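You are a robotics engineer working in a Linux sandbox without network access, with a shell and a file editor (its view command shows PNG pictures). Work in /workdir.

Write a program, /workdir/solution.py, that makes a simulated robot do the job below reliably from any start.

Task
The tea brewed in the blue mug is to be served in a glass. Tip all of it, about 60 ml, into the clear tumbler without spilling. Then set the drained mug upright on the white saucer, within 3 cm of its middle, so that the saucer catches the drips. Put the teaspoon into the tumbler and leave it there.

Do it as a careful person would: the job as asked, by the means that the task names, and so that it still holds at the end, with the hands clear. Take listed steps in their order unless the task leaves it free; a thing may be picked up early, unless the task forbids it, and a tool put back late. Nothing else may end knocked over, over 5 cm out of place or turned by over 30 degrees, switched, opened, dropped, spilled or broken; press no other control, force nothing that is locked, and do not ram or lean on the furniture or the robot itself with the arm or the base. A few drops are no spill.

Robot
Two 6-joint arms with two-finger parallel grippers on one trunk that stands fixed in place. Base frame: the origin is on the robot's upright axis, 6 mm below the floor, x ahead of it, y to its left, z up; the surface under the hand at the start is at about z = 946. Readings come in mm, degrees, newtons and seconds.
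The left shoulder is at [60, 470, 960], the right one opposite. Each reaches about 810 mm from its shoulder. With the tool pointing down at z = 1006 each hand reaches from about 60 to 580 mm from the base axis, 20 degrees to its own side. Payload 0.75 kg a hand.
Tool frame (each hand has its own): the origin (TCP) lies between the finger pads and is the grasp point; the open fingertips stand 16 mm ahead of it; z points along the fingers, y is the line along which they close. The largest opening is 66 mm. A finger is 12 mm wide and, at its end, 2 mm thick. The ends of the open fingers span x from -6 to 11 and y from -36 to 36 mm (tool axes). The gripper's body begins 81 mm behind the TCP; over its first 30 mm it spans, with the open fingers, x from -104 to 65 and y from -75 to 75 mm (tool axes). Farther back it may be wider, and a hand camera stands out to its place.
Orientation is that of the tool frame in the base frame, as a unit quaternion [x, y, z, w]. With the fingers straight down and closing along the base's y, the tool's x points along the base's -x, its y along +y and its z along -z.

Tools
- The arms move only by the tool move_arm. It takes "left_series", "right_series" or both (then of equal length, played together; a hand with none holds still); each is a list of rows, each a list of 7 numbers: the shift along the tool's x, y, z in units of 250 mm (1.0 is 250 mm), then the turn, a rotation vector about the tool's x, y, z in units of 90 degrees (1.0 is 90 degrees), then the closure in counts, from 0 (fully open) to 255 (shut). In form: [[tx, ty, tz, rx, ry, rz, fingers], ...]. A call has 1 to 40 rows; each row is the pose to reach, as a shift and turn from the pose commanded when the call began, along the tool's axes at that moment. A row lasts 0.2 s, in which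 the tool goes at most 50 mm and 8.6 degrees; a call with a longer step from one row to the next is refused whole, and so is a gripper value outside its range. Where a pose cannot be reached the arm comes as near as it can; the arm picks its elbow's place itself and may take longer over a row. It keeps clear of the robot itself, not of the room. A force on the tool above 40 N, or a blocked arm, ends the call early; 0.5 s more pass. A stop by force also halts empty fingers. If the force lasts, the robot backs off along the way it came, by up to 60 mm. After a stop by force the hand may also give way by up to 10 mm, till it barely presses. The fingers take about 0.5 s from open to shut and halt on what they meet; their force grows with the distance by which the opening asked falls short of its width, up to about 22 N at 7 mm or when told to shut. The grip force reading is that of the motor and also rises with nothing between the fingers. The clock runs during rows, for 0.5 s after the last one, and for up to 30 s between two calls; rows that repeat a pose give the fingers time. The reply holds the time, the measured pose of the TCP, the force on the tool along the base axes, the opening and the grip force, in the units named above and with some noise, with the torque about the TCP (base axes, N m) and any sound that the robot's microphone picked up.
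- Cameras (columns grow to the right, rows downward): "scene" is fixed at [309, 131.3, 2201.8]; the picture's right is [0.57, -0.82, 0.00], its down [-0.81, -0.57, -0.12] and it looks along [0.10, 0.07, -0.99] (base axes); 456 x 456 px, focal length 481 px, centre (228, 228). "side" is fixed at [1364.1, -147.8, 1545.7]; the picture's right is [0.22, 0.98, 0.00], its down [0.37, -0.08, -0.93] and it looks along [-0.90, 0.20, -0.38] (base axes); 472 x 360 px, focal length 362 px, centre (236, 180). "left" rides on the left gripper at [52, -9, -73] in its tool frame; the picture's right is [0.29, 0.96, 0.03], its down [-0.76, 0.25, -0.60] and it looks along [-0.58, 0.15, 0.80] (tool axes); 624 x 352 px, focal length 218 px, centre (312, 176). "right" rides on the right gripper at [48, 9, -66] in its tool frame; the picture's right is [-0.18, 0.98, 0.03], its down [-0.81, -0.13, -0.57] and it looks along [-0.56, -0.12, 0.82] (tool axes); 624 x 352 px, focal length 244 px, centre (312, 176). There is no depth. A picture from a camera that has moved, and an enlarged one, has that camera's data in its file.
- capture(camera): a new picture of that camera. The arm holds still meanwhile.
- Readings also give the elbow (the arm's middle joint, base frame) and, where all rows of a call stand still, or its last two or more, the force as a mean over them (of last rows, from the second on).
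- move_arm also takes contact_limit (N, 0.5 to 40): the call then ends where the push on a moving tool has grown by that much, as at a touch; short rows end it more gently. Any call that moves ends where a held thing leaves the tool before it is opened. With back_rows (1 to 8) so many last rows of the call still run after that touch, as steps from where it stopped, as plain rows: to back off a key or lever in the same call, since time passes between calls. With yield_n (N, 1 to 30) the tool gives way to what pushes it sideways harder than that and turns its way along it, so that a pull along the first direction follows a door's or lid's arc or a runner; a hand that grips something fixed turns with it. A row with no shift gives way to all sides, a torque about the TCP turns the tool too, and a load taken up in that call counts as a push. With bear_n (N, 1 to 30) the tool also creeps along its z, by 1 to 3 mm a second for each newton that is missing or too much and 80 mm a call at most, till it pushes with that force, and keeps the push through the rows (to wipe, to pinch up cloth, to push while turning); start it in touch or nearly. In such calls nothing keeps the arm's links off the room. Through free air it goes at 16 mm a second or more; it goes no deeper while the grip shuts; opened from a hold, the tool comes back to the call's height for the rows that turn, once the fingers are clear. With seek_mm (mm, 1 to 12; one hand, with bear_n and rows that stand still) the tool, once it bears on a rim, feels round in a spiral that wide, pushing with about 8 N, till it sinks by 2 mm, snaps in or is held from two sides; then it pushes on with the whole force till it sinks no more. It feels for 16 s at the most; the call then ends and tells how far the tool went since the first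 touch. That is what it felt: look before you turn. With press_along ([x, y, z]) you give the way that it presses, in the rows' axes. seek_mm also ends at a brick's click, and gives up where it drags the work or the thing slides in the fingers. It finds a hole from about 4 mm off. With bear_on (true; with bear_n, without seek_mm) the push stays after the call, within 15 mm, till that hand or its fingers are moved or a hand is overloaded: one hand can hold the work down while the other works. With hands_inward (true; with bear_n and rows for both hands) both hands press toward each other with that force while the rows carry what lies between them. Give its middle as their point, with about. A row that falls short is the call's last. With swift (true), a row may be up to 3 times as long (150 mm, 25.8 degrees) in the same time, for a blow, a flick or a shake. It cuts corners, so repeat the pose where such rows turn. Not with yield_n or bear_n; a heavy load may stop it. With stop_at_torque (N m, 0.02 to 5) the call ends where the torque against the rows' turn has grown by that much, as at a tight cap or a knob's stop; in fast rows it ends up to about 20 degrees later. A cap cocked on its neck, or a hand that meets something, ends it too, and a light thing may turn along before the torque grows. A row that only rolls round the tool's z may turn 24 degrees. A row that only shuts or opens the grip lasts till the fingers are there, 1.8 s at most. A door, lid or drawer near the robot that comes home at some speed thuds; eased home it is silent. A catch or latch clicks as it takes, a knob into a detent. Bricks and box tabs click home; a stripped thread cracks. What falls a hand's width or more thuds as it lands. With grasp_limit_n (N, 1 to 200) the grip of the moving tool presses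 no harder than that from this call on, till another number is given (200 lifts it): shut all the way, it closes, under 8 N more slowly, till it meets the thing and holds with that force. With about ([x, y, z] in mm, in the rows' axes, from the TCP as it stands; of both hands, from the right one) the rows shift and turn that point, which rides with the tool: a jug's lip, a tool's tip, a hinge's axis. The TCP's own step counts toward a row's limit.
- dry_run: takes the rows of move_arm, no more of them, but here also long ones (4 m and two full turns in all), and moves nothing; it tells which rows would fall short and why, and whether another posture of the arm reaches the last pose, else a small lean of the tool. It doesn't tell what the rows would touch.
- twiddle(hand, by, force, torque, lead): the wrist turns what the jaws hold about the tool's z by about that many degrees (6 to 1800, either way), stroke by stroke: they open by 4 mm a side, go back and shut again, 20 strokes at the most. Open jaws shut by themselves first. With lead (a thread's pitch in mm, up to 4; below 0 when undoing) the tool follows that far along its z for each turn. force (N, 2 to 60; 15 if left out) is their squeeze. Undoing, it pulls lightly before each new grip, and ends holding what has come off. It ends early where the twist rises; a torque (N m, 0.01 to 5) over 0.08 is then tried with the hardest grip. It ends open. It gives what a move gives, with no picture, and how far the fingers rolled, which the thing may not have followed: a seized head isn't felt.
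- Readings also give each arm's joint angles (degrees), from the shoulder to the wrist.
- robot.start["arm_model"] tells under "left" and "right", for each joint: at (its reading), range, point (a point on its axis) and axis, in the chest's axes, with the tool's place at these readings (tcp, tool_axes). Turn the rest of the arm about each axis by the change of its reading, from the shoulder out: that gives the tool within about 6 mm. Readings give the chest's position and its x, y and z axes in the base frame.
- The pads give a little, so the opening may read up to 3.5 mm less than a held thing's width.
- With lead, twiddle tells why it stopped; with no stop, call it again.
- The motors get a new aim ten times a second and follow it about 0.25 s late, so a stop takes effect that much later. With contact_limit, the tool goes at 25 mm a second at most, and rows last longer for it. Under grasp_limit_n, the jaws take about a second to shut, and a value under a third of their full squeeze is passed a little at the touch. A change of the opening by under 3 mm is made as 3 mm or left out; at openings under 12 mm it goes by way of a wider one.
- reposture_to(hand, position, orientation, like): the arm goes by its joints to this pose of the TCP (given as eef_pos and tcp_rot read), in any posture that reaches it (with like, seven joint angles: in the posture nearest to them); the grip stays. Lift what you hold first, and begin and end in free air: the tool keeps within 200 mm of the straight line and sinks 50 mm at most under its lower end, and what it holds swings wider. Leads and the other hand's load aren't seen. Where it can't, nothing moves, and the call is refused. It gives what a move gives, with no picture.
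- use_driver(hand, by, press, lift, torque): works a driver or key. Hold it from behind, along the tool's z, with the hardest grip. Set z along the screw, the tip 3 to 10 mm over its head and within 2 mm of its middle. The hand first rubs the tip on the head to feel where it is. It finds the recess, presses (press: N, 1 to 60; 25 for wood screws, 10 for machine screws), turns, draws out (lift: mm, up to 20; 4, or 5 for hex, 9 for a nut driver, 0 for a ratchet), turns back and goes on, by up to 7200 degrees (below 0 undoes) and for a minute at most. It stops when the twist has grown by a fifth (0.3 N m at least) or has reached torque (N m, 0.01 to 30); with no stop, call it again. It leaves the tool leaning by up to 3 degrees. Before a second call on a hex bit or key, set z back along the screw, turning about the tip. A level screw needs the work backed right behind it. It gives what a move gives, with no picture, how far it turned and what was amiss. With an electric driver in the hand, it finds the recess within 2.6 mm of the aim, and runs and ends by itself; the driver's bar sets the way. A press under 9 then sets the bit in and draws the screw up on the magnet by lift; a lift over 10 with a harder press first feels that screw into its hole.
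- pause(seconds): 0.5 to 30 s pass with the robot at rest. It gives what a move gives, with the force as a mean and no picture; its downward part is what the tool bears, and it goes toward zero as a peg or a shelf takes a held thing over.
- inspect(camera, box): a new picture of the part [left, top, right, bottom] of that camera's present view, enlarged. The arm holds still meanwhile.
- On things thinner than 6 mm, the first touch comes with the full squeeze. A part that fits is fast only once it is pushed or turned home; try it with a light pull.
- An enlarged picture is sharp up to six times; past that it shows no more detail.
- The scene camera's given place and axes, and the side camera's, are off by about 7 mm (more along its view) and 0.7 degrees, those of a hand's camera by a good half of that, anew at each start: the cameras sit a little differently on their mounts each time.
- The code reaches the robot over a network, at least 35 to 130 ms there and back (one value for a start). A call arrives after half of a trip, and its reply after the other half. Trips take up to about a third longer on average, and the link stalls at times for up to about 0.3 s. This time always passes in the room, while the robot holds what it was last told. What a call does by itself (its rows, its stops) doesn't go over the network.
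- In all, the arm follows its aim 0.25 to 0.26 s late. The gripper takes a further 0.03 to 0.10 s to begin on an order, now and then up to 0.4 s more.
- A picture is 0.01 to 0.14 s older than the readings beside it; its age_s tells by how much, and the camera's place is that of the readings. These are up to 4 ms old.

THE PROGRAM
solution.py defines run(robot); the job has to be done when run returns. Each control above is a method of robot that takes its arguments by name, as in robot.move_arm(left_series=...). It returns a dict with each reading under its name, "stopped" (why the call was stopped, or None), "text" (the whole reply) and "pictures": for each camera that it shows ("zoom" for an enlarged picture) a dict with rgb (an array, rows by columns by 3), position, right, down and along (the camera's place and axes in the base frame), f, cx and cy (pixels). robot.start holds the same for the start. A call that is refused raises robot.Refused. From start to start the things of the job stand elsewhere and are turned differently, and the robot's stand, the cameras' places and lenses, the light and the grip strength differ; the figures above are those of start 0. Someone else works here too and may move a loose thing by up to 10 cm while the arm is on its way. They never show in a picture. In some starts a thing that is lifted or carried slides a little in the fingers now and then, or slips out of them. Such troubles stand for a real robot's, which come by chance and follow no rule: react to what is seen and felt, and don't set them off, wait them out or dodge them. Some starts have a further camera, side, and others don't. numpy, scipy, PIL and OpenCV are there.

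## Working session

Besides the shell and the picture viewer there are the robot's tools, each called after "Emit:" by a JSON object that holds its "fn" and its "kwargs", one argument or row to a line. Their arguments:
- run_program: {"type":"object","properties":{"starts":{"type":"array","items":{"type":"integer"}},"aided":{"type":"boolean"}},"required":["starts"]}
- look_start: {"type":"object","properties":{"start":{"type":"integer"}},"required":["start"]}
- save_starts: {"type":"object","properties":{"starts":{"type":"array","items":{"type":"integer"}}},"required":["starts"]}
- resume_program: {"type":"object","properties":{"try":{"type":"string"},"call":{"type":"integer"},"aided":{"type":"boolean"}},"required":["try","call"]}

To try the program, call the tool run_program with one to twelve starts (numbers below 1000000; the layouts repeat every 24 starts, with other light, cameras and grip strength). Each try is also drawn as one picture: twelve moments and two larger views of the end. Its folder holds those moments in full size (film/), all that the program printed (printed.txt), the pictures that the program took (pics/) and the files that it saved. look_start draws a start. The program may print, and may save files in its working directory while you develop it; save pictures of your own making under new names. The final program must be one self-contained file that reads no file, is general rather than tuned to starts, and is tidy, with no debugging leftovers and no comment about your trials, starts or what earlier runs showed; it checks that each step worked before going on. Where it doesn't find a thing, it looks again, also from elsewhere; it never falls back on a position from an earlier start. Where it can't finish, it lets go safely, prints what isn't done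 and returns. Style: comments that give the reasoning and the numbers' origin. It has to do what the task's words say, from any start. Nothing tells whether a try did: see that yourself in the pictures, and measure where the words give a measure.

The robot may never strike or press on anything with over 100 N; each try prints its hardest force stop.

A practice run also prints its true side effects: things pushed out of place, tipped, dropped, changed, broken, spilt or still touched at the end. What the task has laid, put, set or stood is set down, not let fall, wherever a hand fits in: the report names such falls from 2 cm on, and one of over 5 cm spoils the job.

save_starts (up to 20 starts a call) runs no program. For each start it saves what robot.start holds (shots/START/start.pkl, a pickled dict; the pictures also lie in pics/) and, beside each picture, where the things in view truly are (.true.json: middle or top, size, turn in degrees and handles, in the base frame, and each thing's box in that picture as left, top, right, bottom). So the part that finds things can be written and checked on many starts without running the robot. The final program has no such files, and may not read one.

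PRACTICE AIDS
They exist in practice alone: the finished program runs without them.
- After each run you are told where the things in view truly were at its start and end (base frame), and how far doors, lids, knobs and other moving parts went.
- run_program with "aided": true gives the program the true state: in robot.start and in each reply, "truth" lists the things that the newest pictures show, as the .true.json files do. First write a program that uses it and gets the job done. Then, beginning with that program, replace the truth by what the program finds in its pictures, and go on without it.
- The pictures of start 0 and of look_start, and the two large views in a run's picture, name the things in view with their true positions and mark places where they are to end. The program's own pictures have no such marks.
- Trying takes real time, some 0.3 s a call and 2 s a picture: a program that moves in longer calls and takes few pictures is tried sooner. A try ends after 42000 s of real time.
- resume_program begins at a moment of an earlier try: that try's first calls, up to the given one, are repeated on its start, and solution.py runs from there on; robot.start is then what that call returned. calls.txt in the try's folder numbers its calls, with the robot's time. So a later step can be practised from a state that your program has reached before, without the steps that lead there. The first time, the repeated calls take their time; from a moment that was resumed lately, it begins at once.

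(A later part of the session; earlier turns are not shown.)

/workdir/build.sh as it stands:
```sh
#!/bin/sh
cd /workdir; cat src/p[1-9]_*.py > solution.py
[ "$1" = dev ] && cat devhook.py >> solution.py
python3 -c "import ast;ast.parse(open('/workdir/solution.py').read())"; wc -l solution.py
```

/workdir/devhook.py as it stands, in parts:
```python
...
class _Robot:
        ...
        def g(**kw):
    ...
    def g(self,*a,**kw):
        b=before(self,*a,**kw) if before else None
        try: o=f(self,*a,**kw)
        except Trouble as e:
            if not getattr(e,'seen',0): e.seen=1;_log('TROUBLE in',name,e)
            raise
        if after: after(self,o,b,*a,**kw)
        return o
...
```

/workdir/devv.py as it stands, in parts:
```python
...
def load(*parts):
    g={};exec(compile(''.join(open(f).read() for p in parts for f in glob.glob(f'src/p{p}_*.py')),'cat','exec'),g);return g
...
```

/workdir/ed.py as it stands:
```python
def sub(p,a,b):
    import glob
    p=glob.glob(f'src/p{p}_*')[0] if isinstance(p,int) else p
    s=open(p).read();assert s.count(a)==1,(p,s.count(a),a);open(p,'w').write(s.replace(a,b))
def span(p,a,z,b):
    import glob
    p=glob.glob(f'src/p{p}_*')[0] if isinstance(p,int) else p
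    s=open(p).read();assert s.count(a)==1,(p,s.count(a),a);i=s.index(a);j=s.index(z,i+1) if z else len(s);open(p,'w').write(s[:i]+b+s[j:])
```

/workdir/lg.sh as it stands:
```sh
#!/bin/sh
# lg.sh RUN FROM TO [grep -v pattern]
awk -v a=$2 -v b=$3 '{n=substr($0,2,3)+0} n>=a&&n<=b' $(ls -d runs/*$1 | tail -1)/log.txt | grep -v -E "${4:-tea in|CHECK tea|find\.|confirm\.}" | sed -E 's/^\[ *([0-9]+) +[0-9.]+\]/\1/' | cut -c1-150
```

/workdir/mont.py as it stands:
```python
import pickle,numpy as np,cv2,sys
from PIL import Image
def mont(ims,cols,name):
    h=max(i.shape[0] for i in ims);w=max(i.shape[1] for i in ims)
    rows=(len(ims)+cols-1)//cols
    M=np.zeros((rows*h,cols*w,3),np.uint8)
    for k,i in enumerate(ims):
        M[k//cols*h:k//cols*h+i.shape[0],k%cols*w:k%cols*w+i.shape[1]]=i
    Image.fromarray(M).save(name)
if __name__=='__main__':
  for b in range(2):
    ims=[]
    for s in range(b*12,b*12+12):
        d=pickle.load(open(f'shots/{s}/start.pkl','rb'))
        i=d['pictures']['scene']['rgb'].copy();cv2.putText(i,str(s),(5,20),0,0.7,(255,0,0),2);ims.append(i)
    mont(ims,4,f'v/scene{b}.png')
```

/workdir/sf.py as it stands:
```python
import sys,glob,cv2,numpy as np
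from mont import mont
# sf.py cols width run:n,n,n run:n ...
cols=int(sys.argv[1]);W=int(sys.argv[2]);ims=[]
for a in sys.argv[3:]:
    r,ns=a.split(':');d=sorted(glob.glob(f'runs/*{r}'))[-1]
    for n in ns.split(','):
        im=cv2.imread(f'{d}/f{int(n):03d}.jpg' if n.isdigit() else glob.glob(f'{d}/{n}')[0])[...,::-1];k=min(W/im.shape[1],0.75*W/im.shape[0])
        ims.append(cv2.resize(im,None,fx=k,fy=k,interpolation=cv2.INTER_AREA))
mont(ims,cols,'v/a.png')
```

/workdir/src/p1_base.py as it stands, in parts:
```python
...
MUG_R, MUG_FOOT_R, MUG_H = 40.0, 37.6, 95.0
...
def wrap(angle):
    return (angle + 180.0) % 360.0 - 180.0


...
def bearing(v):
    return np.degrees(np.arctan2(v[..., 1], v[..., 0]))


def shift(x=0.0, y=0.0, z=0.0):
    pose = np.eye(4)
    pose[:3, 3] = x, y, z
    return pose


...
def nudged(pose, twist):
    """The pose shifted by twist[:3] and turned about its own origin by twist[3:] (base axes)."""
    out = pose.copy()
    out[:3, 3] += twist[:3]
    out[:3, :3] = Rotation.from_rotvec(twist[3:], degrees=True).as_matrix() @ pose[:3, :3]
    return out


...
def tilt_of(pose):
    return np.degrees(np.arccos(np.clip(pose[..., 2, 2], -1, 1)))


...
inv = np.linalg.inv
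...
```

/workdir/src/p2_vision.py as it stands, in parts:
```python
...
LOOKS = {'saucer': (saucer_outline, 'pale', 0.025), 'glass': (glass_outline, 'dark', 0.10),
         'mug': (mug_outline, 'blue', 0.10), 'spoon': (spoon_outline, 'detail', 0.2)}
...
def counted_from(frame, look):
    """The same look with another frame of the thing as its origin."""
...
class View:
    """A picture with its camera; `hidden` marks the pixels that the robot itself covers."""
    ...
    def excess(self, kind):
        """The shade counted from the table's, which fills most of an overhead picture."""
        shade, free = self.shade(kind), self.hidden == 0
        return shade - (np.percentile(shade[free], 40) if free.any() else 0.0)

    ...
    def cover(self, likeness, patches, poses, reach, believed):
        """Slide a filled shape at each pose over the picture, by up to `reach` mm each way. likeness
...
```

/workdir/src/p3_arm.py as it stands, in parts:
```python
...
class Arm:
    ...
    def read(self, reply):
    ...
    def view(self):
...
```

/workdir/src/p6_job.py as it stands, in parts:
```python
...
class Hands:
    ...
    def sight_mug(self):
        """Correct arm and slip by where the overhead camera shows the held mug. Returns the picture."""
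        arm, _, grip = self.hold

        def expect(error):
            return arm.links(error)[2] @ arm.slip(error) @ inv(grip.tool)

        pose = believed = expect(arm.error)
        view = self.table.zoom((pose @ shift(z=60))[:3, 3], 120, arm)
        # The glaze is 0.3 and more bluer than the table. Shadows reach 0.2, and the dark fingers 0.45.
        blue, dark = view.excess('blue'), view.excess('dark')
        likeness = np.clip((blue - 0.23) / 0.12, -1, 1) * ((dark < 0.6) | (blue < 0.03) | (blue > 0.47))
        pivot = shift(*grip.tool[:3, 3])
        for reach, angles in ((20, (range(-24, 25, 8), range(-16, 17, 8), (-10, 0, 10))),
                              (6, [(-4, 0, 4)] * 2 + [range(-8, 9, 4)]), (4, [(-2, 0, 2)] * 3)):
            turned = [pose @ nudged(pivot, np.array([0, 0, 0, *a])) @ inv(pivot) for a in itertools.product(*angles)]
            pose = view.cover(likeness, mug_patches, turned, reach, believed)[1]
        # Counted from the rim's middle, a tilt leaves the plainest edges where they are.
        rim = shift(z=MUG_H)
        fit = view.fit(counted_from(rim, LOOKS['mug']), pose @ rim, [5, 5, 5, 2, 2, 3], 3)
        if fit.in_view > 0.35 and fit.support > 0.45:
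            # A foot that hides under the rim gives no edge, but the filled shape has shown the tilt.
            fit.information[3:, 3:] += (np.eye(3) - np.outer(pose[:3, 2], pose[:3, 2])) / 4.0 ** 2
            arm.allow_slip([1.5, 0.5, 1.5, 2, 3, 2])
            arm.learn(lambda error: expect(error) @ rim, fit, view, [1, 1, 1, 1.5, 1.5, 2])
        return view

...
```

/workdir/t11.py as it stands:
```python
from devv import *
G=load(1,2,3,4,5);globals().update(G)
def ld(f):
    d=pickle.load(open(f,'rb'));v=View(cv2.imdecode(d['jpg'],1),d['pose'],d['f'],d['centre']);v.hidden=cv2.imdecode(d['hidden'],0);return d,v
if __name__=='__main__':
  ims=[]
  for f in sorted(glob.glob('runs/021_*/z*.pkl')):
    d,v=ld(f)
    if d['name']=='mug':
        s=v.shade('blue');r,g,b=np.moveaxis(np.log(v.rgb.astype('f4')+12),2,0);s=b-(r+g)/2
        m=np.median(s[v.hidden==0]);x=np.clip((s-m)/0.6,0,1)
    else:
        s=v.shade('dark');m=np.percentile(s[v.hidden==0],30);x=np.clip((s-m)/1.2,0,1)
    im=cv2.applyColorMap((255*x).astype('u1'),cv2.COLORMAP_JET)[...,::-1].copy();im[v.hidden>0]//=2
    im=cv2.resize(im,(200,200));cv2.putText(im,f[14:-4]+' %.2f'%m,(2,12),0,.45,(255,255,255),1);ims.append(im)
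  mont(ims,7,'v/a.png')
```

```bash
cd /workdir && for k in blue dark pale detail; do echo $k; cat $(find runs/02[5-9]* runs/03* -name log.txt) | grep "find.examine" | grep " $k " | awk '{for(i=1;i<=NF;i++) if($i ~ /^s[01]\./) print substr($i,2,3)}' | sort | uniq -c | tr -s ' ' | tr '\n' ';'; echo; done; cat src/p5_plan.py
```

```text
blue
 5 0.4; 52 0.5; 159 0.6; 121 0.7; 53 0.8; 279 0.9; 5 1.0;
dark
 3 0.5; 8 0.8; 286 0.9; 52 1.0;
pale
 25 0.0; 9 0.1; 8 0.2; 24 0.3; 18 0.4; 1 0.5; 5 0.7; 39 0.8; 167 0.9; 133 1.0;
detail
 46 0.0; 50 0.1; 30 0.2; 35 0.3; 3 0.4; 5 0.5; 19 0.6; 23 0.7; 67 0.8; 152 0.9;
# ---------------------------------------------------------------- grips and goals
# tool, entry: the tool's pose in the thing's frame when it holds it, and when the open jaws go in.
# widths: what the jaws read when they hold it. firm: whether the thing can be tipped in this grip;
# the others only do to set it down elsewhere.
Grip = namedtuple('Grip', 'name tool entry opening widths dislike firm')
Hold = namedtuple('Hold', 'arm branch grip')
# paths: the ways to choose from, each a row of the thing's poses that begins in free air.
Goal = namedtuple('Goal', 'paths dislike lets_go rights_itself')

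CARRY = 45.0    # things are carried just high enough to pass over the saucer
DEPTH = 24.0    # the mug is held this far behind the fingertips, which leaves it room to slide
LOOSE = 16.0    # an opening in which a handle is just free
EMPTY = 0.6     # shut jaws that read less than this hold nothing


def mug_grips():
    def through(spot, depth, yaw, pitch):
        return spot @ turn('z', yaw) @ turn('y', 90 + pitch) @ shift(*(depth * UP - TIP))

    grips = []
    # From the side, one finger through the handle. Below its crest the bow is straight enough to lie
    # flat between the pads; on the crest the squeeze would twist it and drive it off the wedges.
    spot = shift(69, 0, 45) @ turn('y', 20)
    for side, pitch, skew in itertools.product((90, -90), (23, 29, 35, 41), (-20, -10, 0, 10, 20)):
        # Taken askew, the mug turns square to the jaws as they go in.
        tool, entry = (through(spot, depth, side, pitch) for depth in (DEPTH, 12))
        entry = standing(spot[:3, 3], skew) @ shift(*-spot[:3, 3]) @ entry
        dislike = (skew / 17) ** 2 + ((pitch - 23) / 20) ** 2
        grips.append(Grip('mug', tool, entry, 24.0, (5.0, 16.0), dislike, True))
    for around, side, pitch in itertools.product(range(60, 301, 30), (90, -90), (50, 65, 80)):
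        # By the wall from above.
        tool = turn('z', around) @ through(shift(MUG_R - 2.5, 0, MUG_H - 6), DEPTH, side, pitch)
        grips.append(Grip('mug', tool, tool, 32.0, (EMPTY, 16.0), 1.5 + ((85 - pitch) / 45) ** 2, False))
    return grips


def spoon_grips():
    grips = []
    # By the handle's edges, from where it stands 6 mm high; nearer its end the tips get no purchase.
    # Slanted jaws have one tip in the air, so they need the neck, which stands higher still.
    spots = [(-23, 0)] + [(-8, roll) for roll in (-14, 0, 14)] + [(6, roll) for roll in (-42, -28, 28, 42)]
    for (x, roll), yaw, lean, skew in itertools.product(spots, (0, 180), range(-42, 57, 14), (-25, 0, 25)):
        spot = shift(x, 0, np.interp(x, SPOON[:, 0], SPOON[:, 2]) - 1)
        slant = turn('x', roll) @ turn('y', 180 - lean) @ turn('z', yaw) @ shift(*-TIP)
        lowest = min(apply(spot @ slant, finger_corners(side, LOOSE, 1))[:, 2].min() for side in (-1, 1))
        slant = slant @ shift(z=-lowest / slant[2, 2])
        # Leaning, a fingertip stands on one corner, which counts the more the lower the handle is.
        dislike = (roll / 40) ** 2 + (lean / (6 * spot[2, 3] + 8)) ** 4 + (skew / 30) ** 2
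        grips.append(Grip('spoon', spot @ slant, spot @ turn('z', skew) @ slant, 28.0, (EMPTY, 11.0), dislike, True))
    return grips


GRIPS = {'mug': mug_grips(), 'spoon': spoon_grips()}

# Balls (x, y, z, radius) that cover a carried thing, and upright cylinders (x, radius, top) that
# cover a standing one.
CARRIED = {'mug': np.array([(*26 * heading(a)[:2], z, 16) for a in np.arange(0, 360, 45.0) for z in (14, 81)]
                           + [(0, 0, MUG_H / 2, MUG_R)]),
           'spoon': np.array([(-60, 0, 3, 10), (0, 0, 9, 8), (30, 0, 8, 14), (56, 0, 8, 14)], float)}
STANDING = {'mug': [(0, MUG_R, MUG_H), (62, 16, 86)], 'glass': [(0, GLASS_R, GLASS_H)],
            'saucer': [(0, SAUCER_R, SAUCER_H)], 'spoon': [(-47, 24, 8), (0, 24, 14), (47, 24, 14)]}

# The pour as (tilt, lip short of the glass's axis, lip above its rim). 60 ml reach the lip at about
# 67 degrees and 90 ml at 60, so the lip is in place by 55. It stays as low as 14 mm between the
# mug's wall and the rim allow, and a little short of the middle because a full stream arcs forward.
POUR = np.array([(0, 70, 48), (15, 60, 47), (30, 43, 46), (45, 21, 43), (55, 9, 39), (65, 7, 31),
                 (75, 7, 24), (88, 5, 19), (100, 3, 17), (112, 1, 17)], float)


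def pouring(glass):
    """From any side of the glass, over the lip opposite the handle or a little beside it."""
    tilt, short, above = POUR.T
    lips = np.array([shift(-x, 0, GLASS_H + z) for x, z in zip(short, above)]) @ turn('y', tilt)
    choices = list(itertools.product(range(0, 360, 10), (-30, -15, 0, 15, 30)))
    paths = [standing(glass[:3, 3], way) @ lips @ shift(-MUG_R, 0, -MUG_H) @ turn('z', 180 + beside)
             for way, beside in choices]
    return Goal(np.array(paths), np.array([(beside / 60) ** 2 for _, beside in choices]), False, False)


def setting_down(places, dislike=0.0):
    above = places.copy()
    above[:, 2, 3] = TABLE + CARRY
    return Goal(np.stack([above, places], 1), dislike, True, True)


def onto_saucer(saucer):
    return setting_down(shift(z=SAUCER_FLOOR) @ saucer @ turn('z', np.arange(0, 360, 10.0)))


def into_glass(glass):
    """Bowl first down the middle, then leaning toward the rim on which it is to rest."""
    choices = list(itertools.product(range(0, 360, 15), (-20, 20), (2, 10, 22)))
    tip = shift(-SPOON_HALF, 0, -SPOON[-1, 2])
    paths = [[standing(glass[:3, 3], way) @ shift(-x * np.sign(lean), 0, z) @ turn('y', 90 + share * lean) @ tip
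              for x, z, share in ((3, GLASS_H + 35, 0.4), (3, GLASS_H, 0.4), (8, 45, 0.5), (15, GLASS_FLOOR + gap, 1))]
             for way, lean, gap in choices]
    # Leaning away from the hand, it sinks out of the jaws by itself. It is let go above the floor
    # only where the fingers would otherwise come too near the rim.
    return Goal(np.array(paths), np.array([0.5 * (lean > 0) + (gap / 14) ** 2 for _, lean, gap in choices]),
                True, False)


# ---------------------------------------------------------------- planning
def shortfall(value, least, ample):
    """0 where the value is ample, 3 at the least that is safe, and infinite a quarter of the way beyond."""
    share = np.maximum((ample - value) / (ample - least), 0)
    return np.where(share > 1.25, np.inf, share ** 2 + 2 * share ** 8)


def overhead(arm, tools):
    """The tool poses raised clear of everything, and drawn in till the wrist is 540 mm from the shoulder."""
    out = tools.copy()
    out[..., 2, 3] = np.maximum(out[..., 2, 3], TABLE + 240)
    wrist = out[..., :3, 3] - HAND * out[..., :3, 2] - arm.shoulder
    excess = np.hypot(wrist[..., 0], wrist[..., 1]) - np.sqrt(np.maximum(540 ** 2 - wrist[..., 2] ** 2, 200 ** 2))
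    out[..., :3, 3] -= np.maximum(excess, 0)[..., None] * heading(bearing(wrist))
    return out


def way_in(arm, tools):
    """Stations on the way to a grip: overhead, two for looking, 45 mm before the thing, and at it."""
    near = tools @ shift(z=-45)
    # A level hand has to come down behind the thing. A steep one is above it already, and with the
    # arm stretched it has to give way toward the shoulder as it rises.
    level = np.hypot(tools[..., 0, 2], tools[..., 1, 2])[..., None, None] ** 4
    back = near + level * (shift(z=15) @ tools @ shift(z=-85) - near)
    top = overhead(arm, back)
    second = back + 0.15 * (1 - level) * (top - back)
    return np.stack([top, back + 0.42 * (top - back), second, near, tools], -3)


def as_gripped(grip, place):
    """The thing's pose once it has turned square to the jaws."""
    return place @ placed(grip.entry, grip.tool) @ inv(grip.tool)


class Planner:
    """Chooses among grips and paths by cost: the sum of what each lacks in margin."""

    REGRIP = 3.0        # cost of having to set the thing down and take it anew
    IMPATIENCE = 0.15   # with each choice worked out, the next has to promise this much more gain

    def __init__(self, table, arms):
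        self.table, self.arms = table, arms
        self.failed = []    # holds that did not work

    def gaps(self, balls, radii, arm, but):
        """Least distance, for each path, between the balls and all that stands on the table."""
        cylinders = [(*(place @ shift(x))[:2, 3], radius, top, name == 'glass')
                     for name, place in self.table.places.items() if name != but for x, radius, top in STANDING[name]]
        cylinders += [(*other.rest[:2, 3], 110.0, 600.0, False) for other in self.arms if other is not arm]
        gap = np.inf
        for x, y, radius, top, hollow in cylinders + [(*other, False) for other in self.table.others]:
            beside = np.hypot(balls[..., 0] - x, balls[..., 1] - y) - radius
            beside = np.abs(beside) if hollow else np.maximum(beside, 0)
            gap = np.minimum(gap, (np.hypot(beside, np.maximum(balls[..., 2] - TABLE - top, 0)) - radii).min((1, 2)))
        return gap

    def cost(self, hold, tools, lifted=False, swept=False, opening=LOOSE):
        """Cost of each row of tool poses. lifted: the thing's weight is on the hand. swept: the
        thing itself has to keep clear of the others too."""
        arm, branch, grip = hold
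        q = arm.joints(tools, branch)
        low, high = q.min(1).T, q.max(1).T
        load = float(lifted and grip.name == 'mug')
        # The joints' ranges, less some degrees. With the elbow under 40, friction reads as a force
        # that stops the arm. With the wrist straight its two rolling joints whirl, and it may come
        # nearer to that when it makes up for a mug that slides.
        cost = (shortfall(high[1], 67, 58) + 2 * shortfall(low[2], 42, 64) + shortfall(high[2], 160, 145)
                + shortfall((branch * q[..., 4]).min(1), 11 + 3 * load, 25 + 7 * load)
                + shortfall(low[4], -99, -88) + shortfall(high[4], 120, 110)
                + shortfall(np.abs(q[..., [3, 5]]).max((1, 2)), 165, 145)
                + shortfall(sag(q, load)[0].max(1), arm.strength, arm.strength - 0.2))
        cost[(np.abs(np.diff(q, axis=1)) > 90).any((1, 2))] = np.inf
        able = np.isfinite(cost)
        if not able.any():
            return cost
        tools, q = tools[able], q[able]
        hand = hand_balls(opening)
        body = hand[:, 3] > 12
        elbow = arm.shoulder + (turn('z', q[..., 0]) @ turn('y', q[..., 1] + CRANK))[..., None, :3, 2] * UPPER_ARM
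        forearm = elbow + np.linspace(0, 0.85, 6)[:, None] * (apply(tools, -HAND * UP[None]) - elbow)
        balls = apply(tools, hand[:, :3])
        # The fingers are what the cameras aim, so they do with 5 mm less margin than the rest.
        gap = np.minimum(self.gaps(balls, hand[:, 3] - 5 * ~body, arm, grip.name),
                         self.gaps(forearm, 38.0, arm, grip.name))
        if swept:
            thing = CARRIED[grip.name]
            gap = np.minimum(gap, self.gaps(apply(tools @ inv(grip.tool), thing[:, :3]), thing[:, 3], arm, grip.name))
        floor = (balls[:, :, body, 2] - hand[body, 3]).min((1, 2)) - TABLE
        cost[able] += 2 * shortfall(gap, 6, 26) + shortfall(floor, 8, 22)
        return cost

    def entry_cost(self, hold, places, leaving=False):
        """Cost of reaching for the thing at each place, or of leaving it there."""
        grip = hold.grip
        way = way_in(hold.arm, places @ (placed(grip.tool, grip.entry) if leaving else grip.entry))
        parts = np.arange(3)[:, None, None] / 3
        between = way[:, :-1, None] + parts * np.diff(way, axis=1)[:, :, None]
        tools = np.concatenate([between.reshape(len(way), -1, 4, 4), way[:, -1:]], 1)
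        return self.cost(hold, tools, opening=LOOSE if leaving else grip.opening)

    def goal_cost(self, hold, goal):
        if not (hold.grip.firm or goal.rights_itself):
            return np.full(len(goal.paths), np.inf)
        cost = goal.dislike + self.cost(hold, goal.paths @ hold.grip.tool, lifted=True)
        able = np.isfinite(cost)
        if goal.lets_go and able.any():
            cost[able] += 0.5 * self.entry_cost(hold, goal.paths[able, -1], leaving=True)
        return cost

    def lift_off(self, hold, place):
        """Cost, last pose on the table and first pose in the air. At full stretch the shoulder cannot
        raise the mug, so from there it is first drawn nearer on the table."""
        inward = bearing(hold.arm.shoulder - place[:3, 3])
        choices = list(itertools.product((0, 15, 30, 50, 75), (0, -30, 30, -60, 60), (0, 25)))
        parts = np.linspace(0, 1, 4)
        slides = np.array([[shift(*part * far * heading(inward + aside)) for part in parts]
                           for far, aside, _ in choices]) @ place
        lifts = np.array([[shift(*part * (CARRY * UP + slant * heading(inward + aside))) for part in parts]
                          for _, aside, slant in choices]) @ slides[:, -1:]
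        far, tool = np.array(choices)[:, 0], hold.grip.tool
        cost = (np.where(far > 0, 0.2 + far / 200 + 0.3 * self.cost(hold, slides[:, 1:] @ tool, swept=True), 0)
                + 0.5 * self.cost(hold, lifts @ tool, lifted=True)
                + 0.2 * self.cost(hold, lifts[:, 2:] @ tool, swept=True))
        k = np.argmin(cost)
        return cost[k], slides[k, -1], lifts[k, -1]

    def route(self, hold, start, end):
        """Cost and corners of the best way for the held thing: straight, round the glass or over it."""
        middle = nudged(start, twist_between(start, end) / 2)
        ways = [[end]]
        for around, radius in itertools.product(np.arange(0, 360, 45.0), (130, 230)):
            corner = middle.copy()
            corner[:2, 3] = (self.table.places['glass'][:3, 3] + radius * heading(around))[:2]
            ways.append([corner, end])
        ways.append([shift(z=max(TABLE + MUG_H + 30 - pose[2, 3], 1)) @ pose for pose in (start, end)] + [end])
        best = np.inf, None
        for way in ways:
            poses = sampled([start] + way, 20, 6)
            steps = np.diff(poses[:, :3, 3], axis=0)
            swing = np.linalg.norm(twist_between(start, end)[3:])
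            effort = (np.linalg.norm(steps, axis=1).sum() + 4 * np.abs(steps[:, 2]).sum() + 2 * swing) / 2000
            lack = self.cost(hold, poses[None, 1:] @ hold.grip.tool, lifted=True, swept=True)[0]
            best = min(best, (0.5 * lack + effort, way), key=first)
            if lack < 0.1:
                break
        return best

    def onward(self, hold, start, goals, bound=np.inf):
        """Cost, route and path for the first goal, chosen with an eye to the later ones."""
        costs = self.goal_cost(hold, goals[0])
        # A path that begins near the present pose is the likelier to be reachable from it.
        paths = goals[0].paths
        turns = np.linalg.norm(paths[:, 0, :3, :3] - start[:3, :3], axis=(1, 2))
        best = bound, None, None
        for tried, k in enumerate(np.argsort(costs + 0.1 * turns)[:30]):
            if costs[k] + self.IMPATIENCE * tried >= best[0]:
                break
            cost, way = self.route(hold, start, paths[k, 0])
            cost += costs[k]
            if goals[1:] and cost < best[0]:
                cost += self.onward(hold, paths[k, 0], goals[1:], self.REGRIP)[0]
            if cost < best[0]:
                best = cost, way, paths[k]
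        return best

    def holds(self, name):
        return [Hold(*choice) for choice in itertools.product(self.arms, (1, -1), GRIPS[name])]

    def dislike(self, hold):
        """A hold that failed is liked less, and so are others of that arm at the same spot."""
        alike = [0.7 + 0.7 * (other.grip is hold.grip) for other in self.failed
                 if other.arm is hold.arm and apart(other.grip.tool, hold.grip.tool) < 7]
        return hold.grip.dislike + sum(alike)

    def outlook(self, hold, goals):
        """The least that the goals can cost in this hold, leaving the routes aside."""
        costs = [self.goal_cost(hold, goal).min() for goal in goals]
        return self.dislike(hold) + costs[0] + np.minimum(costs[1:], self.REGRIP).sum()

    def best_hold(self, name, place, goals):
        """Cost and hold in which to take the thing from that place to the goals; None if there is none."""
        entries = [(self.entry_cost(hold, place[None])[0], hold) for hold in self.holds(name)]
        ranked = sorted(((entry + self.outlook(hold, goals), entry + self.dislike(hold), hold)
                         for entry, hold in entries if np.isfinite(entry)), key=first)
        best = np.inf, None
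        for tried, (least, spent, hold) in enumerate(ranked):
            if least + self.IMPATIENCE * tried >= best[0]:
                break
            lift, _, lifted = self.lift_off(hold, as_gripped(hold.grip, place))
            cost, way, _ = self.onward(hold, lifted, goals, best[0] - spent)
            if way and spent + lift + cost < best[0]:
                best = spent + lift + cost, hold
        return best

    def bare_places(self, name):
        grid = itertools.product(range(340, 720, 40), range(-640, 680, 40))
        places = np.concatenate([shift(x, y, TABLE) @ turn('z', np.arange(0, 360, 30.0)) for x, y in grid])
        for x, radius, _ in STANDING[name]:
            places = places[self.table.room((places @ shift(x))[:, :3, 3]) > radius + 25]
        return places

    def better_places(self, name, goals):
        """The goal of setting the thing down on bare table from where the goals can be reached.
        As a last resort any place will do, the nearer to the goal the better: a new grip opens new ways."""
        places = self.bare_places(name)

        def distances(pose):
            return np.linalg.norm(places[:, :2, 3] - pose[:2, 3], axis=1)

        worth = 3 * self.REGRIP + distances(goals[0].paths[0, -1]) / 100
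        for arm, firm in itertools.product(self.arms, (True, False)):
            outlooks = [(self.outlook(hold, goals), hold) for hold in self.holds(name)
                        if hold.arm is arm and hold.grip.firm == firm]
            for outlook, hold in sorted(outlooks, key=first)[:6]:
                if outlook < worth.max():
                    worth = np.minimum(worth, outlook + self.entry_cost(hold, places))
        return setting_down(places, 2 * worth + distances(self.table.places[name]) / 1000)
```

```bash
cd /workdir && grep -l "z\*\|z0\|'z" t*.py x*.py e*.py; ls runs | tail -14; ./lg.sh 037_start114 1 400 | grep -n "held\|== \|HOLD\|sight_mug" | head -40
```

```text
t1.py
t11.py
t12.py
t13.py
t18.py
t20.py
t21.py
tt.py
x1.py
x2.py
x4.py
e1.py
e3.py
036_start98
036_start99
037_start108
037_start109
037_start110
037_start111
037_start112
037_start113
037_start114
037_start115
037_start116
037_start117
037_start118
037_start119
6:6 == advance
9:6 HOLD left 1 mug p[69 8 44] z[-0.13 0.92 -0.37] x[-0.31 -0.39 -0.86] serves=True
10:6 == take
57:26 == lift
60:27   held mug [630.7 77.8 996.4] tilt 1.0 yaw -116.6 TRUE-BELIEF [15.2 -2.0 -1.4]
63:28   held mug [630.4 74.8 1043.1] tilt 2.0 yaw -116.4 TRUE-BELIEF [14.4 -3.0 -2.1]
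65:29   fit 14 lift.sight_mug v1.00 s0.60 blue [-0.5 -0.1 -0.9 0 -2.1 0.1]
67:29   held mug [645.0 71.7 1049.1] tilt 13.9 yaw -105.7 TRUE-BELIEF [-0.2 0.1 -8.1]
71:31   held mug [585.7 202.8 1039.3] tilt 1.3 yaw -79.8 TRUE-BELIEF [-6.8 -1.0 -12.3]
72:31 == pour
75:32   held mug [584.7 203.9 1039.8] tilt 1.3 yaw -79.5 TRUE-BELIEF [-6.8 -1.1 -12.8]
76:33   fit 16 pour.sight_mug v0.67 s0.37 blue [0.3 -0.2 -0.4 -0.2 0.1 0.6]
77:33   held mug [584.7 203.9 1039.8] tilt 1.3 yaw -79.5 TRUE-BELIEF [-6.8 -1.1 -12.8]
80:35   held mug [601.8 249.4 1124.8] tilt 45.0 yaw -71.4 TRUE-BELIEF [-7.0 -14.6 1.2]
81:36   fit 18 pour.sight_mug v0.62 s0.65 blue [0.5 -0.9 0.6 -0.3 1.8 -0.2]
83:36   held mug [596.7 234.2 1122.0] tilt 53.4 yaw -69.8 TRUE-BELIEF [-1.8 0.6 4.0]
87:38   held mug [608.3 270.6 1130.6] tilt 55.2 yaw -64.7 TRUE-BELIEF [-1.5 0.2 4.4]
88:39   fit 20 pour.sight_mug v0.60 s0.65 blue [0.3 0.3 0.3 2.3 0.8 1.0]
90:39   held mug [609.1 272.6 1131.3] tilt 57.5 yaw -63.4 TRUE-BELIEF [-2.2 -1.8 3.7]
93:41   held mug [608.9 270.9 1129.7] tilt 55.4 yaw -64.5 TRUE-BELIEF [-2.0 -2.1 3.3]
96:42   held mug [644.6 368.5 1161.5] tilt 110.9 yaw 12.7 TRUE-BELIEF [-0.8 1.2 10.5]
101:45   fit 22 pour.sight_mug v0.76 s0.92 blue [0.3 0 -2.3 1.5 -1.0 1.2]
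103:45   held mug [583.7 201.3 1039.0] tilt 10.4 yaw -82.5 TRUE-BELIEF [-3.8 1.5 -3.0]
104:45 == advance
108:47   held mug [433.4 59.7 1039.5] tilt 1.1 yaw -80.2 TRUE-BELIEF [0.5 1.1 -4.5]
109:47 == stand_on_saucer
112:48   held mug [433.2 59.7 1039.7] tilt 1.0 yaw -80.1 TRUE-BELIEF [-0.3 1.0 -4.7]
113:49   fit 24 stand_on_saucer.sight_mug v1.00 s0.78 blue [-0.2 -0.7 1.1 0.8 -0.4 -0.4]
115:49   held mug [435.5 58.1 1038.8] tilt 1.5 yaw -80.5 TRUE-BELIEF [-2.7 2.7 -3.8]
118:51   held mug [433.8 62.6 1018.7] tilt 0.6 yaw -79.6 TRUE-BELIEF [-1.9 3.2 -3.7]
119:52   fit 26 stand_on_saucer.sight_mug v1.00 s0.81 blue [-0.1 -0.8 3.3 2.0 -1.4 0.1]
121:52   held mug [434.2 62.8 1019.0] tilt 1.0 yaw -79.8 TRUE-BELIEF [-2.3 3.0 -4.0]
122:53 == set_down
132:58 == let_go
142:66 == survey
148:72 == advance
150:72 HOLD left 1 spoon p[-14 3 19] z[0.67 -0.18 -0.72] x[-0.74 -0.16 -0.65] serves=True
151:72 == take
205:100 == lift
208:101   held spoon [613.0 471.1 994.4] tilt 1.1 yaw 7.6 TRUE-BELIEF [-5.1 4.7 3.6] TIP [-8 18 6]
```

```bash
cd /workdir && for f in t20.py t21.py; do echo "## $f"; cat $f; done; grep -l "sight_mug\|mug_patches" *.py
```

```text
## t20.py
# offline: mug hand views under large random errors
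import glob,re,pickle,sys,time
exec(open('src/p1_base.py').read()+open('src/p2_vision.py').read())
from multiprocessing import Pool
cv2.setNumThreads(1)
look=LOOKS['mug']
def cases():
    for d in sorted(glob.glob('runs/035_*')+glob.glob('runs/027_*')+glob.glob('runs/026_*')):
        L=open(d+'/log.txt').read().splitlines();k=0;seen=set()
        for l in L:
            if '== take' in l: k=0
            m=re.search(r'fit (\d+) approach.sight_ahead v([\d.]+) s([\d.]+) blue',l)
            if m and m.group(1) not in seen:
                seen.add(m.group(1));k+=1
                if k<=2 and float(m.group(2))>.25: yield d,int(m.group(1))
def loc(v,P,reach,blur,nd,yaws=(0,-4,4),span=.7):
    sight=v.trace(look[0],P)[0].mean(0)-v.pose[:3,3]
    poses=np.array([shift(*(d*unit(sight)))@P for d in np.linspace(-span,span,nd)*reach])
    G=[v.search(look,poses@turn('z',y),reach*v.f/np.linalg.norm(sight),blur)[0][1] for y in yaws]
    return max((v.fit(look,g,[8,8,8,3,3,4],6) for g in G),key=lambda f:f.support*f.in_view)
def loc2(v,P,reach,blur):
    sight=v.trace(look[0],P)[0].mean(0)-v.pose[:3,3]
    G=[v.search(look,shift(*(d*unit(sight)))@P@turn('z',(0,-4,4)),reach*v.f/np.linalg.norm(sight),blur)[0][1] for d in np.linspace(-.7,.7,7)*reach]
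    return max((v.fit(look,g,[8,8,8,3,3,4],6) for g in G),key=lambda f:f.support*f.in_view)
def one(c):
    d,n=c;h=pickle.load(open(f'{d}/h{n-1:03d}.pkl','rb'));v=View(h['rgb'],h['pose'],h['f'],h['centre']);v.hidden=h['hidden']
    sh=v.shade('blue');v.shade=lambda k:sh
    P=loc2(v,h['places']['mug'],50,2.).pose
    rng=np.random.default_rng(n+len(d));Q=nudged(P@shift(z=50),rng.normal(size=6)*[12,12,12,2.5,2.5,2.5])@shift(z=-50)
    return c,[f.support for f in (loc(v,Q,50,2.,7),loc(v,Q,50,3.,7),loc(v,Q,50,2.,13),loc2(v,Q,50,2.),loc2(v,Q,50,3.))]
R=Pool(2).map(one,list(cases()))
S=np.array([r[1] for r in R]);print(len(S),(S<.55).sum(0),(S<S.max(1,keepdims=True)-.12).sum(0),S.mean(0).round(3))
for c,s in R:
    if min(s)<.55: print(c,np.round(s,2))
## t21.py
# offline: mug hand views under large random errors
import glob,re,pickle,sys,time
exec(open('src/p1_base.py').read()+open('src/p2_vision.py').read())
from multiprocessing import Pool
cv2.setNumThreads(1)
look=LOOKS['spoon']
def cases():
    for d in sorted(glob.glob('runs/035_*')+glob.glob('runs/027_*')+glob.glob('runs/026_*')):
        L=open(d+'/log.txt').read().splitlines();k=0;seen=set()
        for l in L:
            if '== take' in l: k=0
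            m=re.search(r'fit (\d+) approach.sight_ahead v([\d.]+) s([\d.]+) detail',l)
            if m and m.group(1) not in seen:
                seen.add(m.group(1));k+=1
                if k<=4 and float(m.group(2))>.25: yield d,int(m.group(1))
def loc(v,P,reach,blur,nd,yaws=(0,-4,4),span=.7):
    sight=v.trace(look[0],P)[0].mean(0)-v.pose[:3,3]
    poses=np.array([shift(*(d*unit(sight)))@P for d in np.linspace(-span,span,nd)*reach])
    G=[v.search(look,poses@turn('z',y),reach*v.f/np.linalg.norm(sight),blur)[0][1] for y in yaws]
    return max((v.fit(look,g,[8,8,8,3,3,4],6) for g in G),key=lambda f:f.support*f.in_view)
def loc2(v,P,reach,blur):
    sight=v.trace(look[0],P)[0].mean(0)-v.pose[:3,3]
    G=[v.search(look,shift(*(d*unit(sight)))@P@turn('z',(0,-4,4)),reach*v.f/np.linalg.norm(sight),blur)[0][1] for d in np.linspace(-.7,.7,7)*reach]
    return max((v.fit(look,g,[8,8,8,3,3,4],6) for g in G),key=lambda f:f.support*f.in_view)
def loc3(v,P,reach,blur):
    sight=v.trace(look[0],P)[0].mean(0)-v.pose[:3,3]
    G=[v.search(look,[shift(*(d*unit(sight)))@P@turn('z',y)],reach*v.f/np.linalg.norm(sight),blur)[0][1] for d in np.linspace(-.7,.7,7)*reach for y in (0,-4,4)]
    return max((v.fit(look,g,[8,8,8,3,3,4],6) for g in G),key=lambda f:f.support*f.in_view)
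def one(c):
    d,n=c;h=pickle.load(open(f'{d}/h{n-1:03d}.pkl','rb'));v=View(h['rgb'],h['pose'],h['f'],h['centre']);v.hidden=h['hidden']
    sh=v.shade('detail');v.shade=lambda k:sh
    P=loc2(v,h['places']['spoon'],35,2.).pose
    rng=np.random.default_rng(n+len(d));Q=nudged(P@shift(z=5),rng.normal(size=6)*[7,7,7,2,2,2])@shift(z=-5)
    return c,[f.support for f in (loc(v,Q,35,2.,7),loc3(v,Q,35,2.),loc2(v,Q,35,2.),loc2(v,Q,35,3.))]
R=Pool(2).map(one,list(cases()))
S=np.array([r[1] for r in R]);print(len(S),(S<.55).sum(0),(S<S.max(1,keepdims=True)-.12).sum(0),S.mean(0).round(3))
for c,s in R:
    if min(s)<.55: print(c,np.round(s,2))
devhook.py
solution.py
t12.py
x1.py
x4.py
x5.py
```

```bash
cd /workdir && cat t12.py; ls runs/037_start114 | head -80 | tr '\n' ' '; ./lg.sh 037_start114 24 30 | cut -c1-220
```

```text
from t11 import *
def mugfit(view,pose,tcp):
    blue,dark=view.shade('blue'),view.shade('dark')
    blue,dark=blue-np.median(blue[view.hidden==0]),dark-np.median(dark[view.hidden==0])
    likeness=np.clip((blue-0.22)/0.12,-1,1)*((dark<0.6)|(np.abs(blue-0.25)>0.22))
    grip=inv(pose)@tcp
    for reach,grid in ((20,itertools.product(range(-24,25,8),range(-16,17,8),(-10,0,10))),(6,itertools.product((-4,0,4),(-4,0,4),(-8,-4,0,4,8))),(4,itertools.product((-2,0,2),repeat=3))):
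        at=shift(*grip[:3,3])
        sc,pose=view.cover(likeness,mug_patches,[pose@nudged(at,np.array([0,0,0,*s]))@inv(at) for s in grid],reach)
    rim=shift(z=MUG_H)
    fit=view.fit(counted_from(rim,LOOKS['mug']),pose@rim,[5,5,5,2,2,3],3)
    return sc,pose,fit.pose@inv(rim),fit
def true_pts(d):
    t=d['truth'];g=t['tumbler'];off=np.array([*g['centre'][:2],g['foot_top_z'][0]])-d['places']['glass'][:3,3]
    m=t[NM[d['name']]];return np.array(m['centre'])-off,np.array(m['handles'][0])-off,m['tilt'],m['yaw']
r=lambda v:np.round(v).astype(int).tolist()
if __name__=='__main__':
  ims=[]
  for f in sorted(glob.glob(f'runs/{sys.argv[1]}*/z*.pkl')):
    d,v=ld(f);c,h,tilt,yaw=true_pts(d);t0=time.time()
    if d['name']=='mug':
        sc,p0,p1,fit=mugfit(v,d['carried'],d['tool'])
        print(f[14:-4],'sc%.2f v%.2f s%.2f'%(sc,fit.in_view,fit.support),'true',tilt,yaw,*['| %d %d %s'%(tilt_of(p),bearing(p[:3,0]),r(c-(p@shift(19,0,47.5))[:3,3])) for p in(p0,p1)],'%.1fs'%(time.time()-t0))
        im=overlay(v,mug_outline,p0,1,(0,255,0));im=overlay(v,mug_outline,p1,1,im=im)
    else:
        dark=v.shade('dark');dark=dark-np.percentile(dark[v.hidden==0],30)
        sc,p=v.cover(np.clip((dark-0.7)/0.15,-1,1),finger_patches(d['width']),[nudged(d['tool'],np.array([0,0,0,0,0,a])) for a in range(-8,9,2)],35)
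        sp=p@inv(d['tool'])@d['carried']
        print(f[14:-4],'FING sc%.2f'%sc,r(twist_between(d['tool'],p)),r(c-(d['carried']@shift(z=7))[:3,3]),r(c-(sp@shift(z=7))[:3,3]))
        im=overlay(v,fingers_outline(d['width']),p)
    im=cv2.resize(im,(280,280),interpolation=cv2.INTER_AREA);cv2.putText(im,f[14:-4],(2,12),0,.45,(255,255,255),1);ims.append(im[20:-20,20:-20])
  mont(ims,6,'v/a.png')
calls.txt f001.jpg f002.jpg f003.jpg f004.jpg f005.jpg f006.jpg f007.jpg f008.jpg f009.jpg f010.jpg f011.jpg f012.jpg f013.jpg f014.jpg f015.jpg f016.jpg f017.jpg f018.jpg f019.jpg f020.jpg f021.jpg f022.jpg f023.jpg f024.jpg f025.jpg f026.jpg f027.jpg f028.jpg f029.jpg f030.jpg f031.jpg f032.jpg f033.jpg f034.jpg f035.jpg f036.jpg f037.jpg f038.jpg f039.jpg f040.jpg f041.jpg f042.jpg f043.jpg f044.jpg f045.jpg f046.jpg f047.jpg film film.png h006.pkl h008.pkl h010.pkl h012.pkl h033.pkl h035.pkl h037.pkl h039.pkl log.txt p029.pkl p045.pkl p101.pkl pics printed.txt s105.jpg s105.pkl s109.jpg s109.pkl solution.py texts.pkl z014.pkl z016.pkl z018.pkl z020.pkl z022.pkl z024.pkl z026.pkl z042.pkl z043.pkl 24    TRUTH blue mug [683, 110, 994] -90 0 [946, 1041] [[683, 56, 1002]]
24  move l 5 at [683 50 987] off [-0.9 -2.2 2.5 -0.5 -1.1 -0.3] q [-39 49 47 52 24 -35] w 15.7 T
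25    TRUTH blue mug [685, 109, 994] -92 1 [946, 1042] [[683, 55, 1002]]
25  open 0.0 10.2
26 == lift
27    TRUTH blue mug [648, 137, 994] -100 2 [944, 1044] [[639, 84, 1001]]
27  move l 11 at [640 78 986] off [0.4 1.8 1.6 -0.2 -1.0 -0.1] q [-40 37 70 75 20 -61] w 9.6 T
27   held mug [630.7 77.8 996.4] tilt 1.0 yaw -116.6 TRUE-BELIEF [15.2 -2.0 -1.4]
28    TRUTH blue mug [648, 132, 1039] -101 1 [991, 1087] [[638, 80, 1047]]
28  move l 6 at [640 74 1033] off [0.2 -1.4 3.3 -1.7 -1.1 0.0] q [-40 35 66 60 22 -46] w 9.9 
28   held mug [630.4 74.8 1043.1] tilt 2.0 yaw -116.4 TRUE-BELIEF [14.4 -3.0 -2.1]
29    TRUTH blue mug [648, 133, 1039] -101 1 [991, 1087] [[638, 80, 1047]]
29   fit 14 lift.sight_mug v1.00 s0.60 blue [-0.5 -0.1 -0.9 0 -2.1 0.1]
29   learn left d [6.3 3.1 7.4 1.7 -1.4 0.7] res [3.4 3.5 -5.3 -0.3 -1.0 2.6] slip [-4.2 1.3 9.8 -13.7 -4.7 3.0] sc 6.7
29   held mug [645.0 71.7 1049.1] tilt 13.9 yaw -105.7 TRUE-BELIEF [-0.2 0.1 -8.1]
29 plan 0.64 1.0 (2, '[585 308 1122]')
```

```bash
cd /workdir && nproc && cat > t27.py <<'E'
import glob,pickle,sys,time
exec(open('src/p1_base.py').read()+open('src/p2_vision.py').read())
from multiprocessing import Pool
cv2.setNumThreads(1)
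def fitm(view,believed,tool,G):
    blue, dark = view.excess('blue'), view.excess('dark')
    likeness = np.clip((blue - 0.23) / 0.12, -1, 1) * ((dark < 0.6) | (blue < 0.03) | (blue > 0.47))
    pivot=shift(*(inv(believed)@tool)[:3,3]);pose=believed
    for reach,angles in G:
        turned = [pose @ nudged(pivot, np.array([0, 0, 0, *a])) @ inv(pivot) for a in itertools.product(*angles)]
        pose = view.cover(likeness, mug_patches, turned, reach, believed)[1]
    rim = shift(z=MUG_H)
    fit = view.fit(counted_from(rim, LOOKS['mug']), pose @ rim, [5, 5, 5, 2, 2, 3], 3)
    return fit.pose@inv(rim),fit
rest=[(6, [(-4, 0, 4)] * 2 + [range(-8, 9, 4)]), (4, [(-2, 0, 2)] * 3)]
A=[(20, (range(-24, 25, 8), range(-16, 17, 8), (-10, 0, 10)))]+rest
B=[(20, (range(-24, 25, 8), range(-16, 17, 8), (-20,-10, 0, 10,20)))]+rest
C=[(30, (range(-24, 25, 8), range(-16, 17, 8), (-20,-10, 0, 10,20)))]+rest
def one(f):
    d=pickle.load(open(f,'rb'))
    if d['name']!='mug': return
    v=View(cv2.imdecode(d['jpg'],1),d['pose'],d['f'],d['centre']);v.hidden=cv2.imdecode(d['hidden'],0)
    t=d['truth'];g=t['tumbler'];off=np.array([*g['centre'][:2],g['foot_top_z'][0]])-d['places']['glass'][:3,3];m=t['blue mug']
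    out=[]
    for G in (A,B,C):
        p,fit=fitm(v,d['carried'],d['tool'],G)
        out.append([fit.support,tilt_of(p)-m['tilt'],wrap(bearing(p[:3,0])-m['yaw'])*(m['tilt']<30),np.linalg.norm(np.array(m['handles'][0])-off-(p@shift(73,0,55))[:3,3])])
    return f,np.array(out)
R=[r for r in Pool(2).map(one,sorted(glob.glob('runs/03[567]*/z*.pkl'))) if r]
S=np.array([r[1] for r in R]);print(len(S));print(np.abs(S).mean(0).round(2));print(np.percentile(np.abs(S),97,axis=0).round(1))
for f,s in R:
    if np.ptp(s[:,1])>4 or np.ptp(s[:,2])>4 or np.ptp(s[:,0])>.15: print(f[5:],s.round(1).tolist())
E
time python3 t27.py
```

```text
2
305
[[0.75 1.23 1.03 4.61]
 [0.75 1.23 1.03 4.62]
 [0.75 1.25 0.94 4.55]]
[[ 0.9  6.6  3.9 10.9]
 [ 0.9  6.6  3.9 10.9]
 [ 0.9  6.6  3.6 10.3]]
035_start33/z024.pkl [[0.6, -10.2, -18.8, 15.5], [0.6, -10.2, -18.8, 15.5], [0.7, -16.3, -6.8, 6.6]]
035_start40/z024.pkl [[0.8, 0.5, -3.9, 6.9], [0.8, 0.5, -3.9, 6.9], [0.8, -0.2, 0.6, 2.4]]
035_start68/z048.pkl [[0.7, -9.8, -15.9, 15.5], [0.7, -9.8, -15.9, 15.5], [0.9, -9.0, -5.0, 9.0]]
real	4m29.605s
user	8m39.178s
sys	0m1.348s
```

```bash
cd /workdir && python3 sf.py 2 450 037_start114:14,16
```

```text
(no output)
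```

View /workdir/v/a.png

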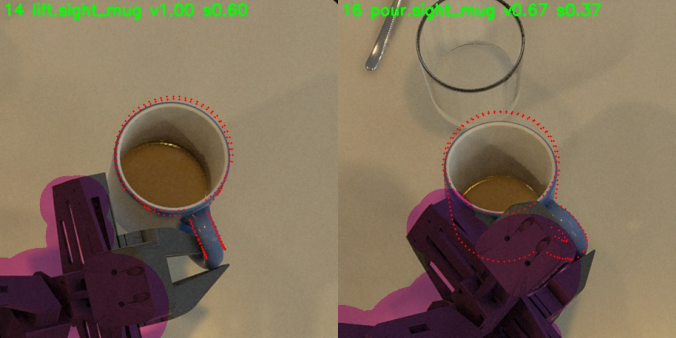

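```bash
cd /workdir && python3 - <<'E'
s=open('t27.py').read()
s=s.replace("B=[(20, (range(-24, 25, 8), range(-16, 17, 8), (-20,-10, 0, 10,20)))]+rest","B=[(30, (range(-24, 25, 8), range(-16, 17, 8), (-10, 0, 10)))]+rest")
s=s.replace("C=[(30, (range(-24, 25, 8), range(-16, 17, 8), (-20,-10, 0, 10,20)))]+rest","C=[(30, ((0,),(0,), range(-24,25,4)))]+rest[1:]")
s=s.replace("for G in (A,B,C)","for G in (B,C)")
s=s[:s.index("S=np.array")]+"pickle.dump(R,open('v/t28.pkl','wb'))\n"
open('t28.py','w').write(s)
E
time python3 t28.py; python3 - <<'E'
import pickle,numpy as np
R=pickle.load(open('/workdir/v/t28.pkl','rb'));S=np.array([r[1] for r in R])
for m in (9,0.2,0.1,0.05,0):
    k=(S[:,1,0]>S[:,0,0]+m).astype(int);T=S[np.arange(len(S)),k];print(m,k.sum(),np.abs(T).mean(0).round(2),np.percentile(np.abs(T),98,axis=0).round(1))
for f,s in R:
    if s[1,0]>s[0,0]+.05 or abs(s[0,1])>6: print(f[5:],s.round(2).tolist())
E
```

```text
9 0 [0.75 1.25 0.94 4.54] [ 0.9  8.9  4.3 11.5]
0.2 1 [0.75 1.22 0.94 4.52] [ 0.9  8.1  4.3 11.5]
0.1 5 [0.76 1.2  0.94 4.5 ] [ 0.9  8.1  4.3 11.5]
0.05 12 [0.76 1.21 0.92 4.49] [ 0.9  7.5  3.9 11.5]
0 72 [0.76 1.32 1.   4.43] [ 0.9  8.1  4.3 11.5]
035_start26/z024.pkl [[0.77, -6.57, -3.43, 7.38], [0.71, -8.79, -3.7, 6.56]]
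035_start33/z024.pkl [[0.72, -16.25, -6.83, 6.57], [0.61, -20.13, -21.39, 12.87]]
035_start33/z026.pkl [[0.76, -14.68, -6.54, 8.39], [0.59, -20.21, -12.47, 8.16]]
035_start36/z014.pkl [[0.74, -1.88, -0.17, 3.94], [0.8, -4.05, -1.12, 6.57]]
035_start36/z015.pkl [[0.79, 0.64, 1.14, 3.84], [0.9, -0.75, -1.69, 1.78]]
035_start42/z014.pkl [[0.75, 6.48, -0.8, 7.06], [0.79, 2.06, -0.63, 4.05]]
035_start42/z018.pkl [[0.49, -4.04, -0.0, 5.23], [0.64, 0.2, 0.0, 4.43]]
035_start68/z048.pkl [[0.87, -9.02, -4.96, 8.98], [0.18, -20.19, -13.14, 70.77]]
036_start100/z014.pkl [[0.69, -0.11, -8.2, 10.18], [0.76, -2.49, -0.27, 3.32]]
036_start100/z024.pkl [[0.34, 9.01, -0.59, 8.51], [0.8, -0.86, 0.49, 2.96]]
036_start101/z024.pkl [[0.71, 3.74, 1.07, 5.75], [0.82, -2.41, -0.32, 2.91]]
036_start101/z026.pkl [[0.75, 0.28, -0.25, 3.17], [0.85, -3.19, -1.68, 2.08]]
036_start102/z014.pkl [[0.82, -0.19, 0.7, 5.2], [0.87, -0.41, -1.17, 6.44]]
036_start102/z056.pkl [[0.64, -6.26, -3.41, 4.27], [0.36, -22.47, -16.2, 16.67]]
036_start105/z029.pkl [[0.82, -6.38, -3.63, 7.72], [0.82, -10.82, -4.69, 9.77]]
036_start96/z031.pkl [[0.63, 9.45, -2.0, 2.81], [0.13, 1.82, 10.33, 6.02]]
036_start96/z037.pkl [[0.7, 0.2, -0.49, 3.48], [0.77, -2.35, -0.59, 4.48]]
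036_start96/z039.pkl [[0.67, 5.5, 0.63, 4.35], [0.84, -4.92, -2.27, 2.28]]
037_start108/z014.pkl [[0.72, -1.64, 0.59, 3.2], [0.8, -5.76, -1.84, 6.92]]
037_start114/z014.pkl [[0.59, 13.36, -1.62, 8.73], [0.66, 2.07, -0.38, 4.09]]
037_start114/z016.pkl [[0.37, -8.13, -2.35, 10.27], [0.34, -13.12, -4.22, 10.9]]
037_start116/z031.pkl [[0.81, -13.5, -7.34, 7.75], [0.72, -17.9, -8.79, 10.4]]
037_start116/z075.pkl [[0.85, -7.62, -3.37, 4.12], [0.65, -15.47, -10.29, 5.55]]
real	1m29.584s
user	2m52.590s
sys	0m0.851s
```

```bash
cd /workdir && PYTHONPATH=. python3 - <<'E'
from ed import *
sub(6,"for reach, angles in ((20, (range","for reach, angles in ((30, (range")
E
./build.sh dev
```

```text
1897 solution.py
```

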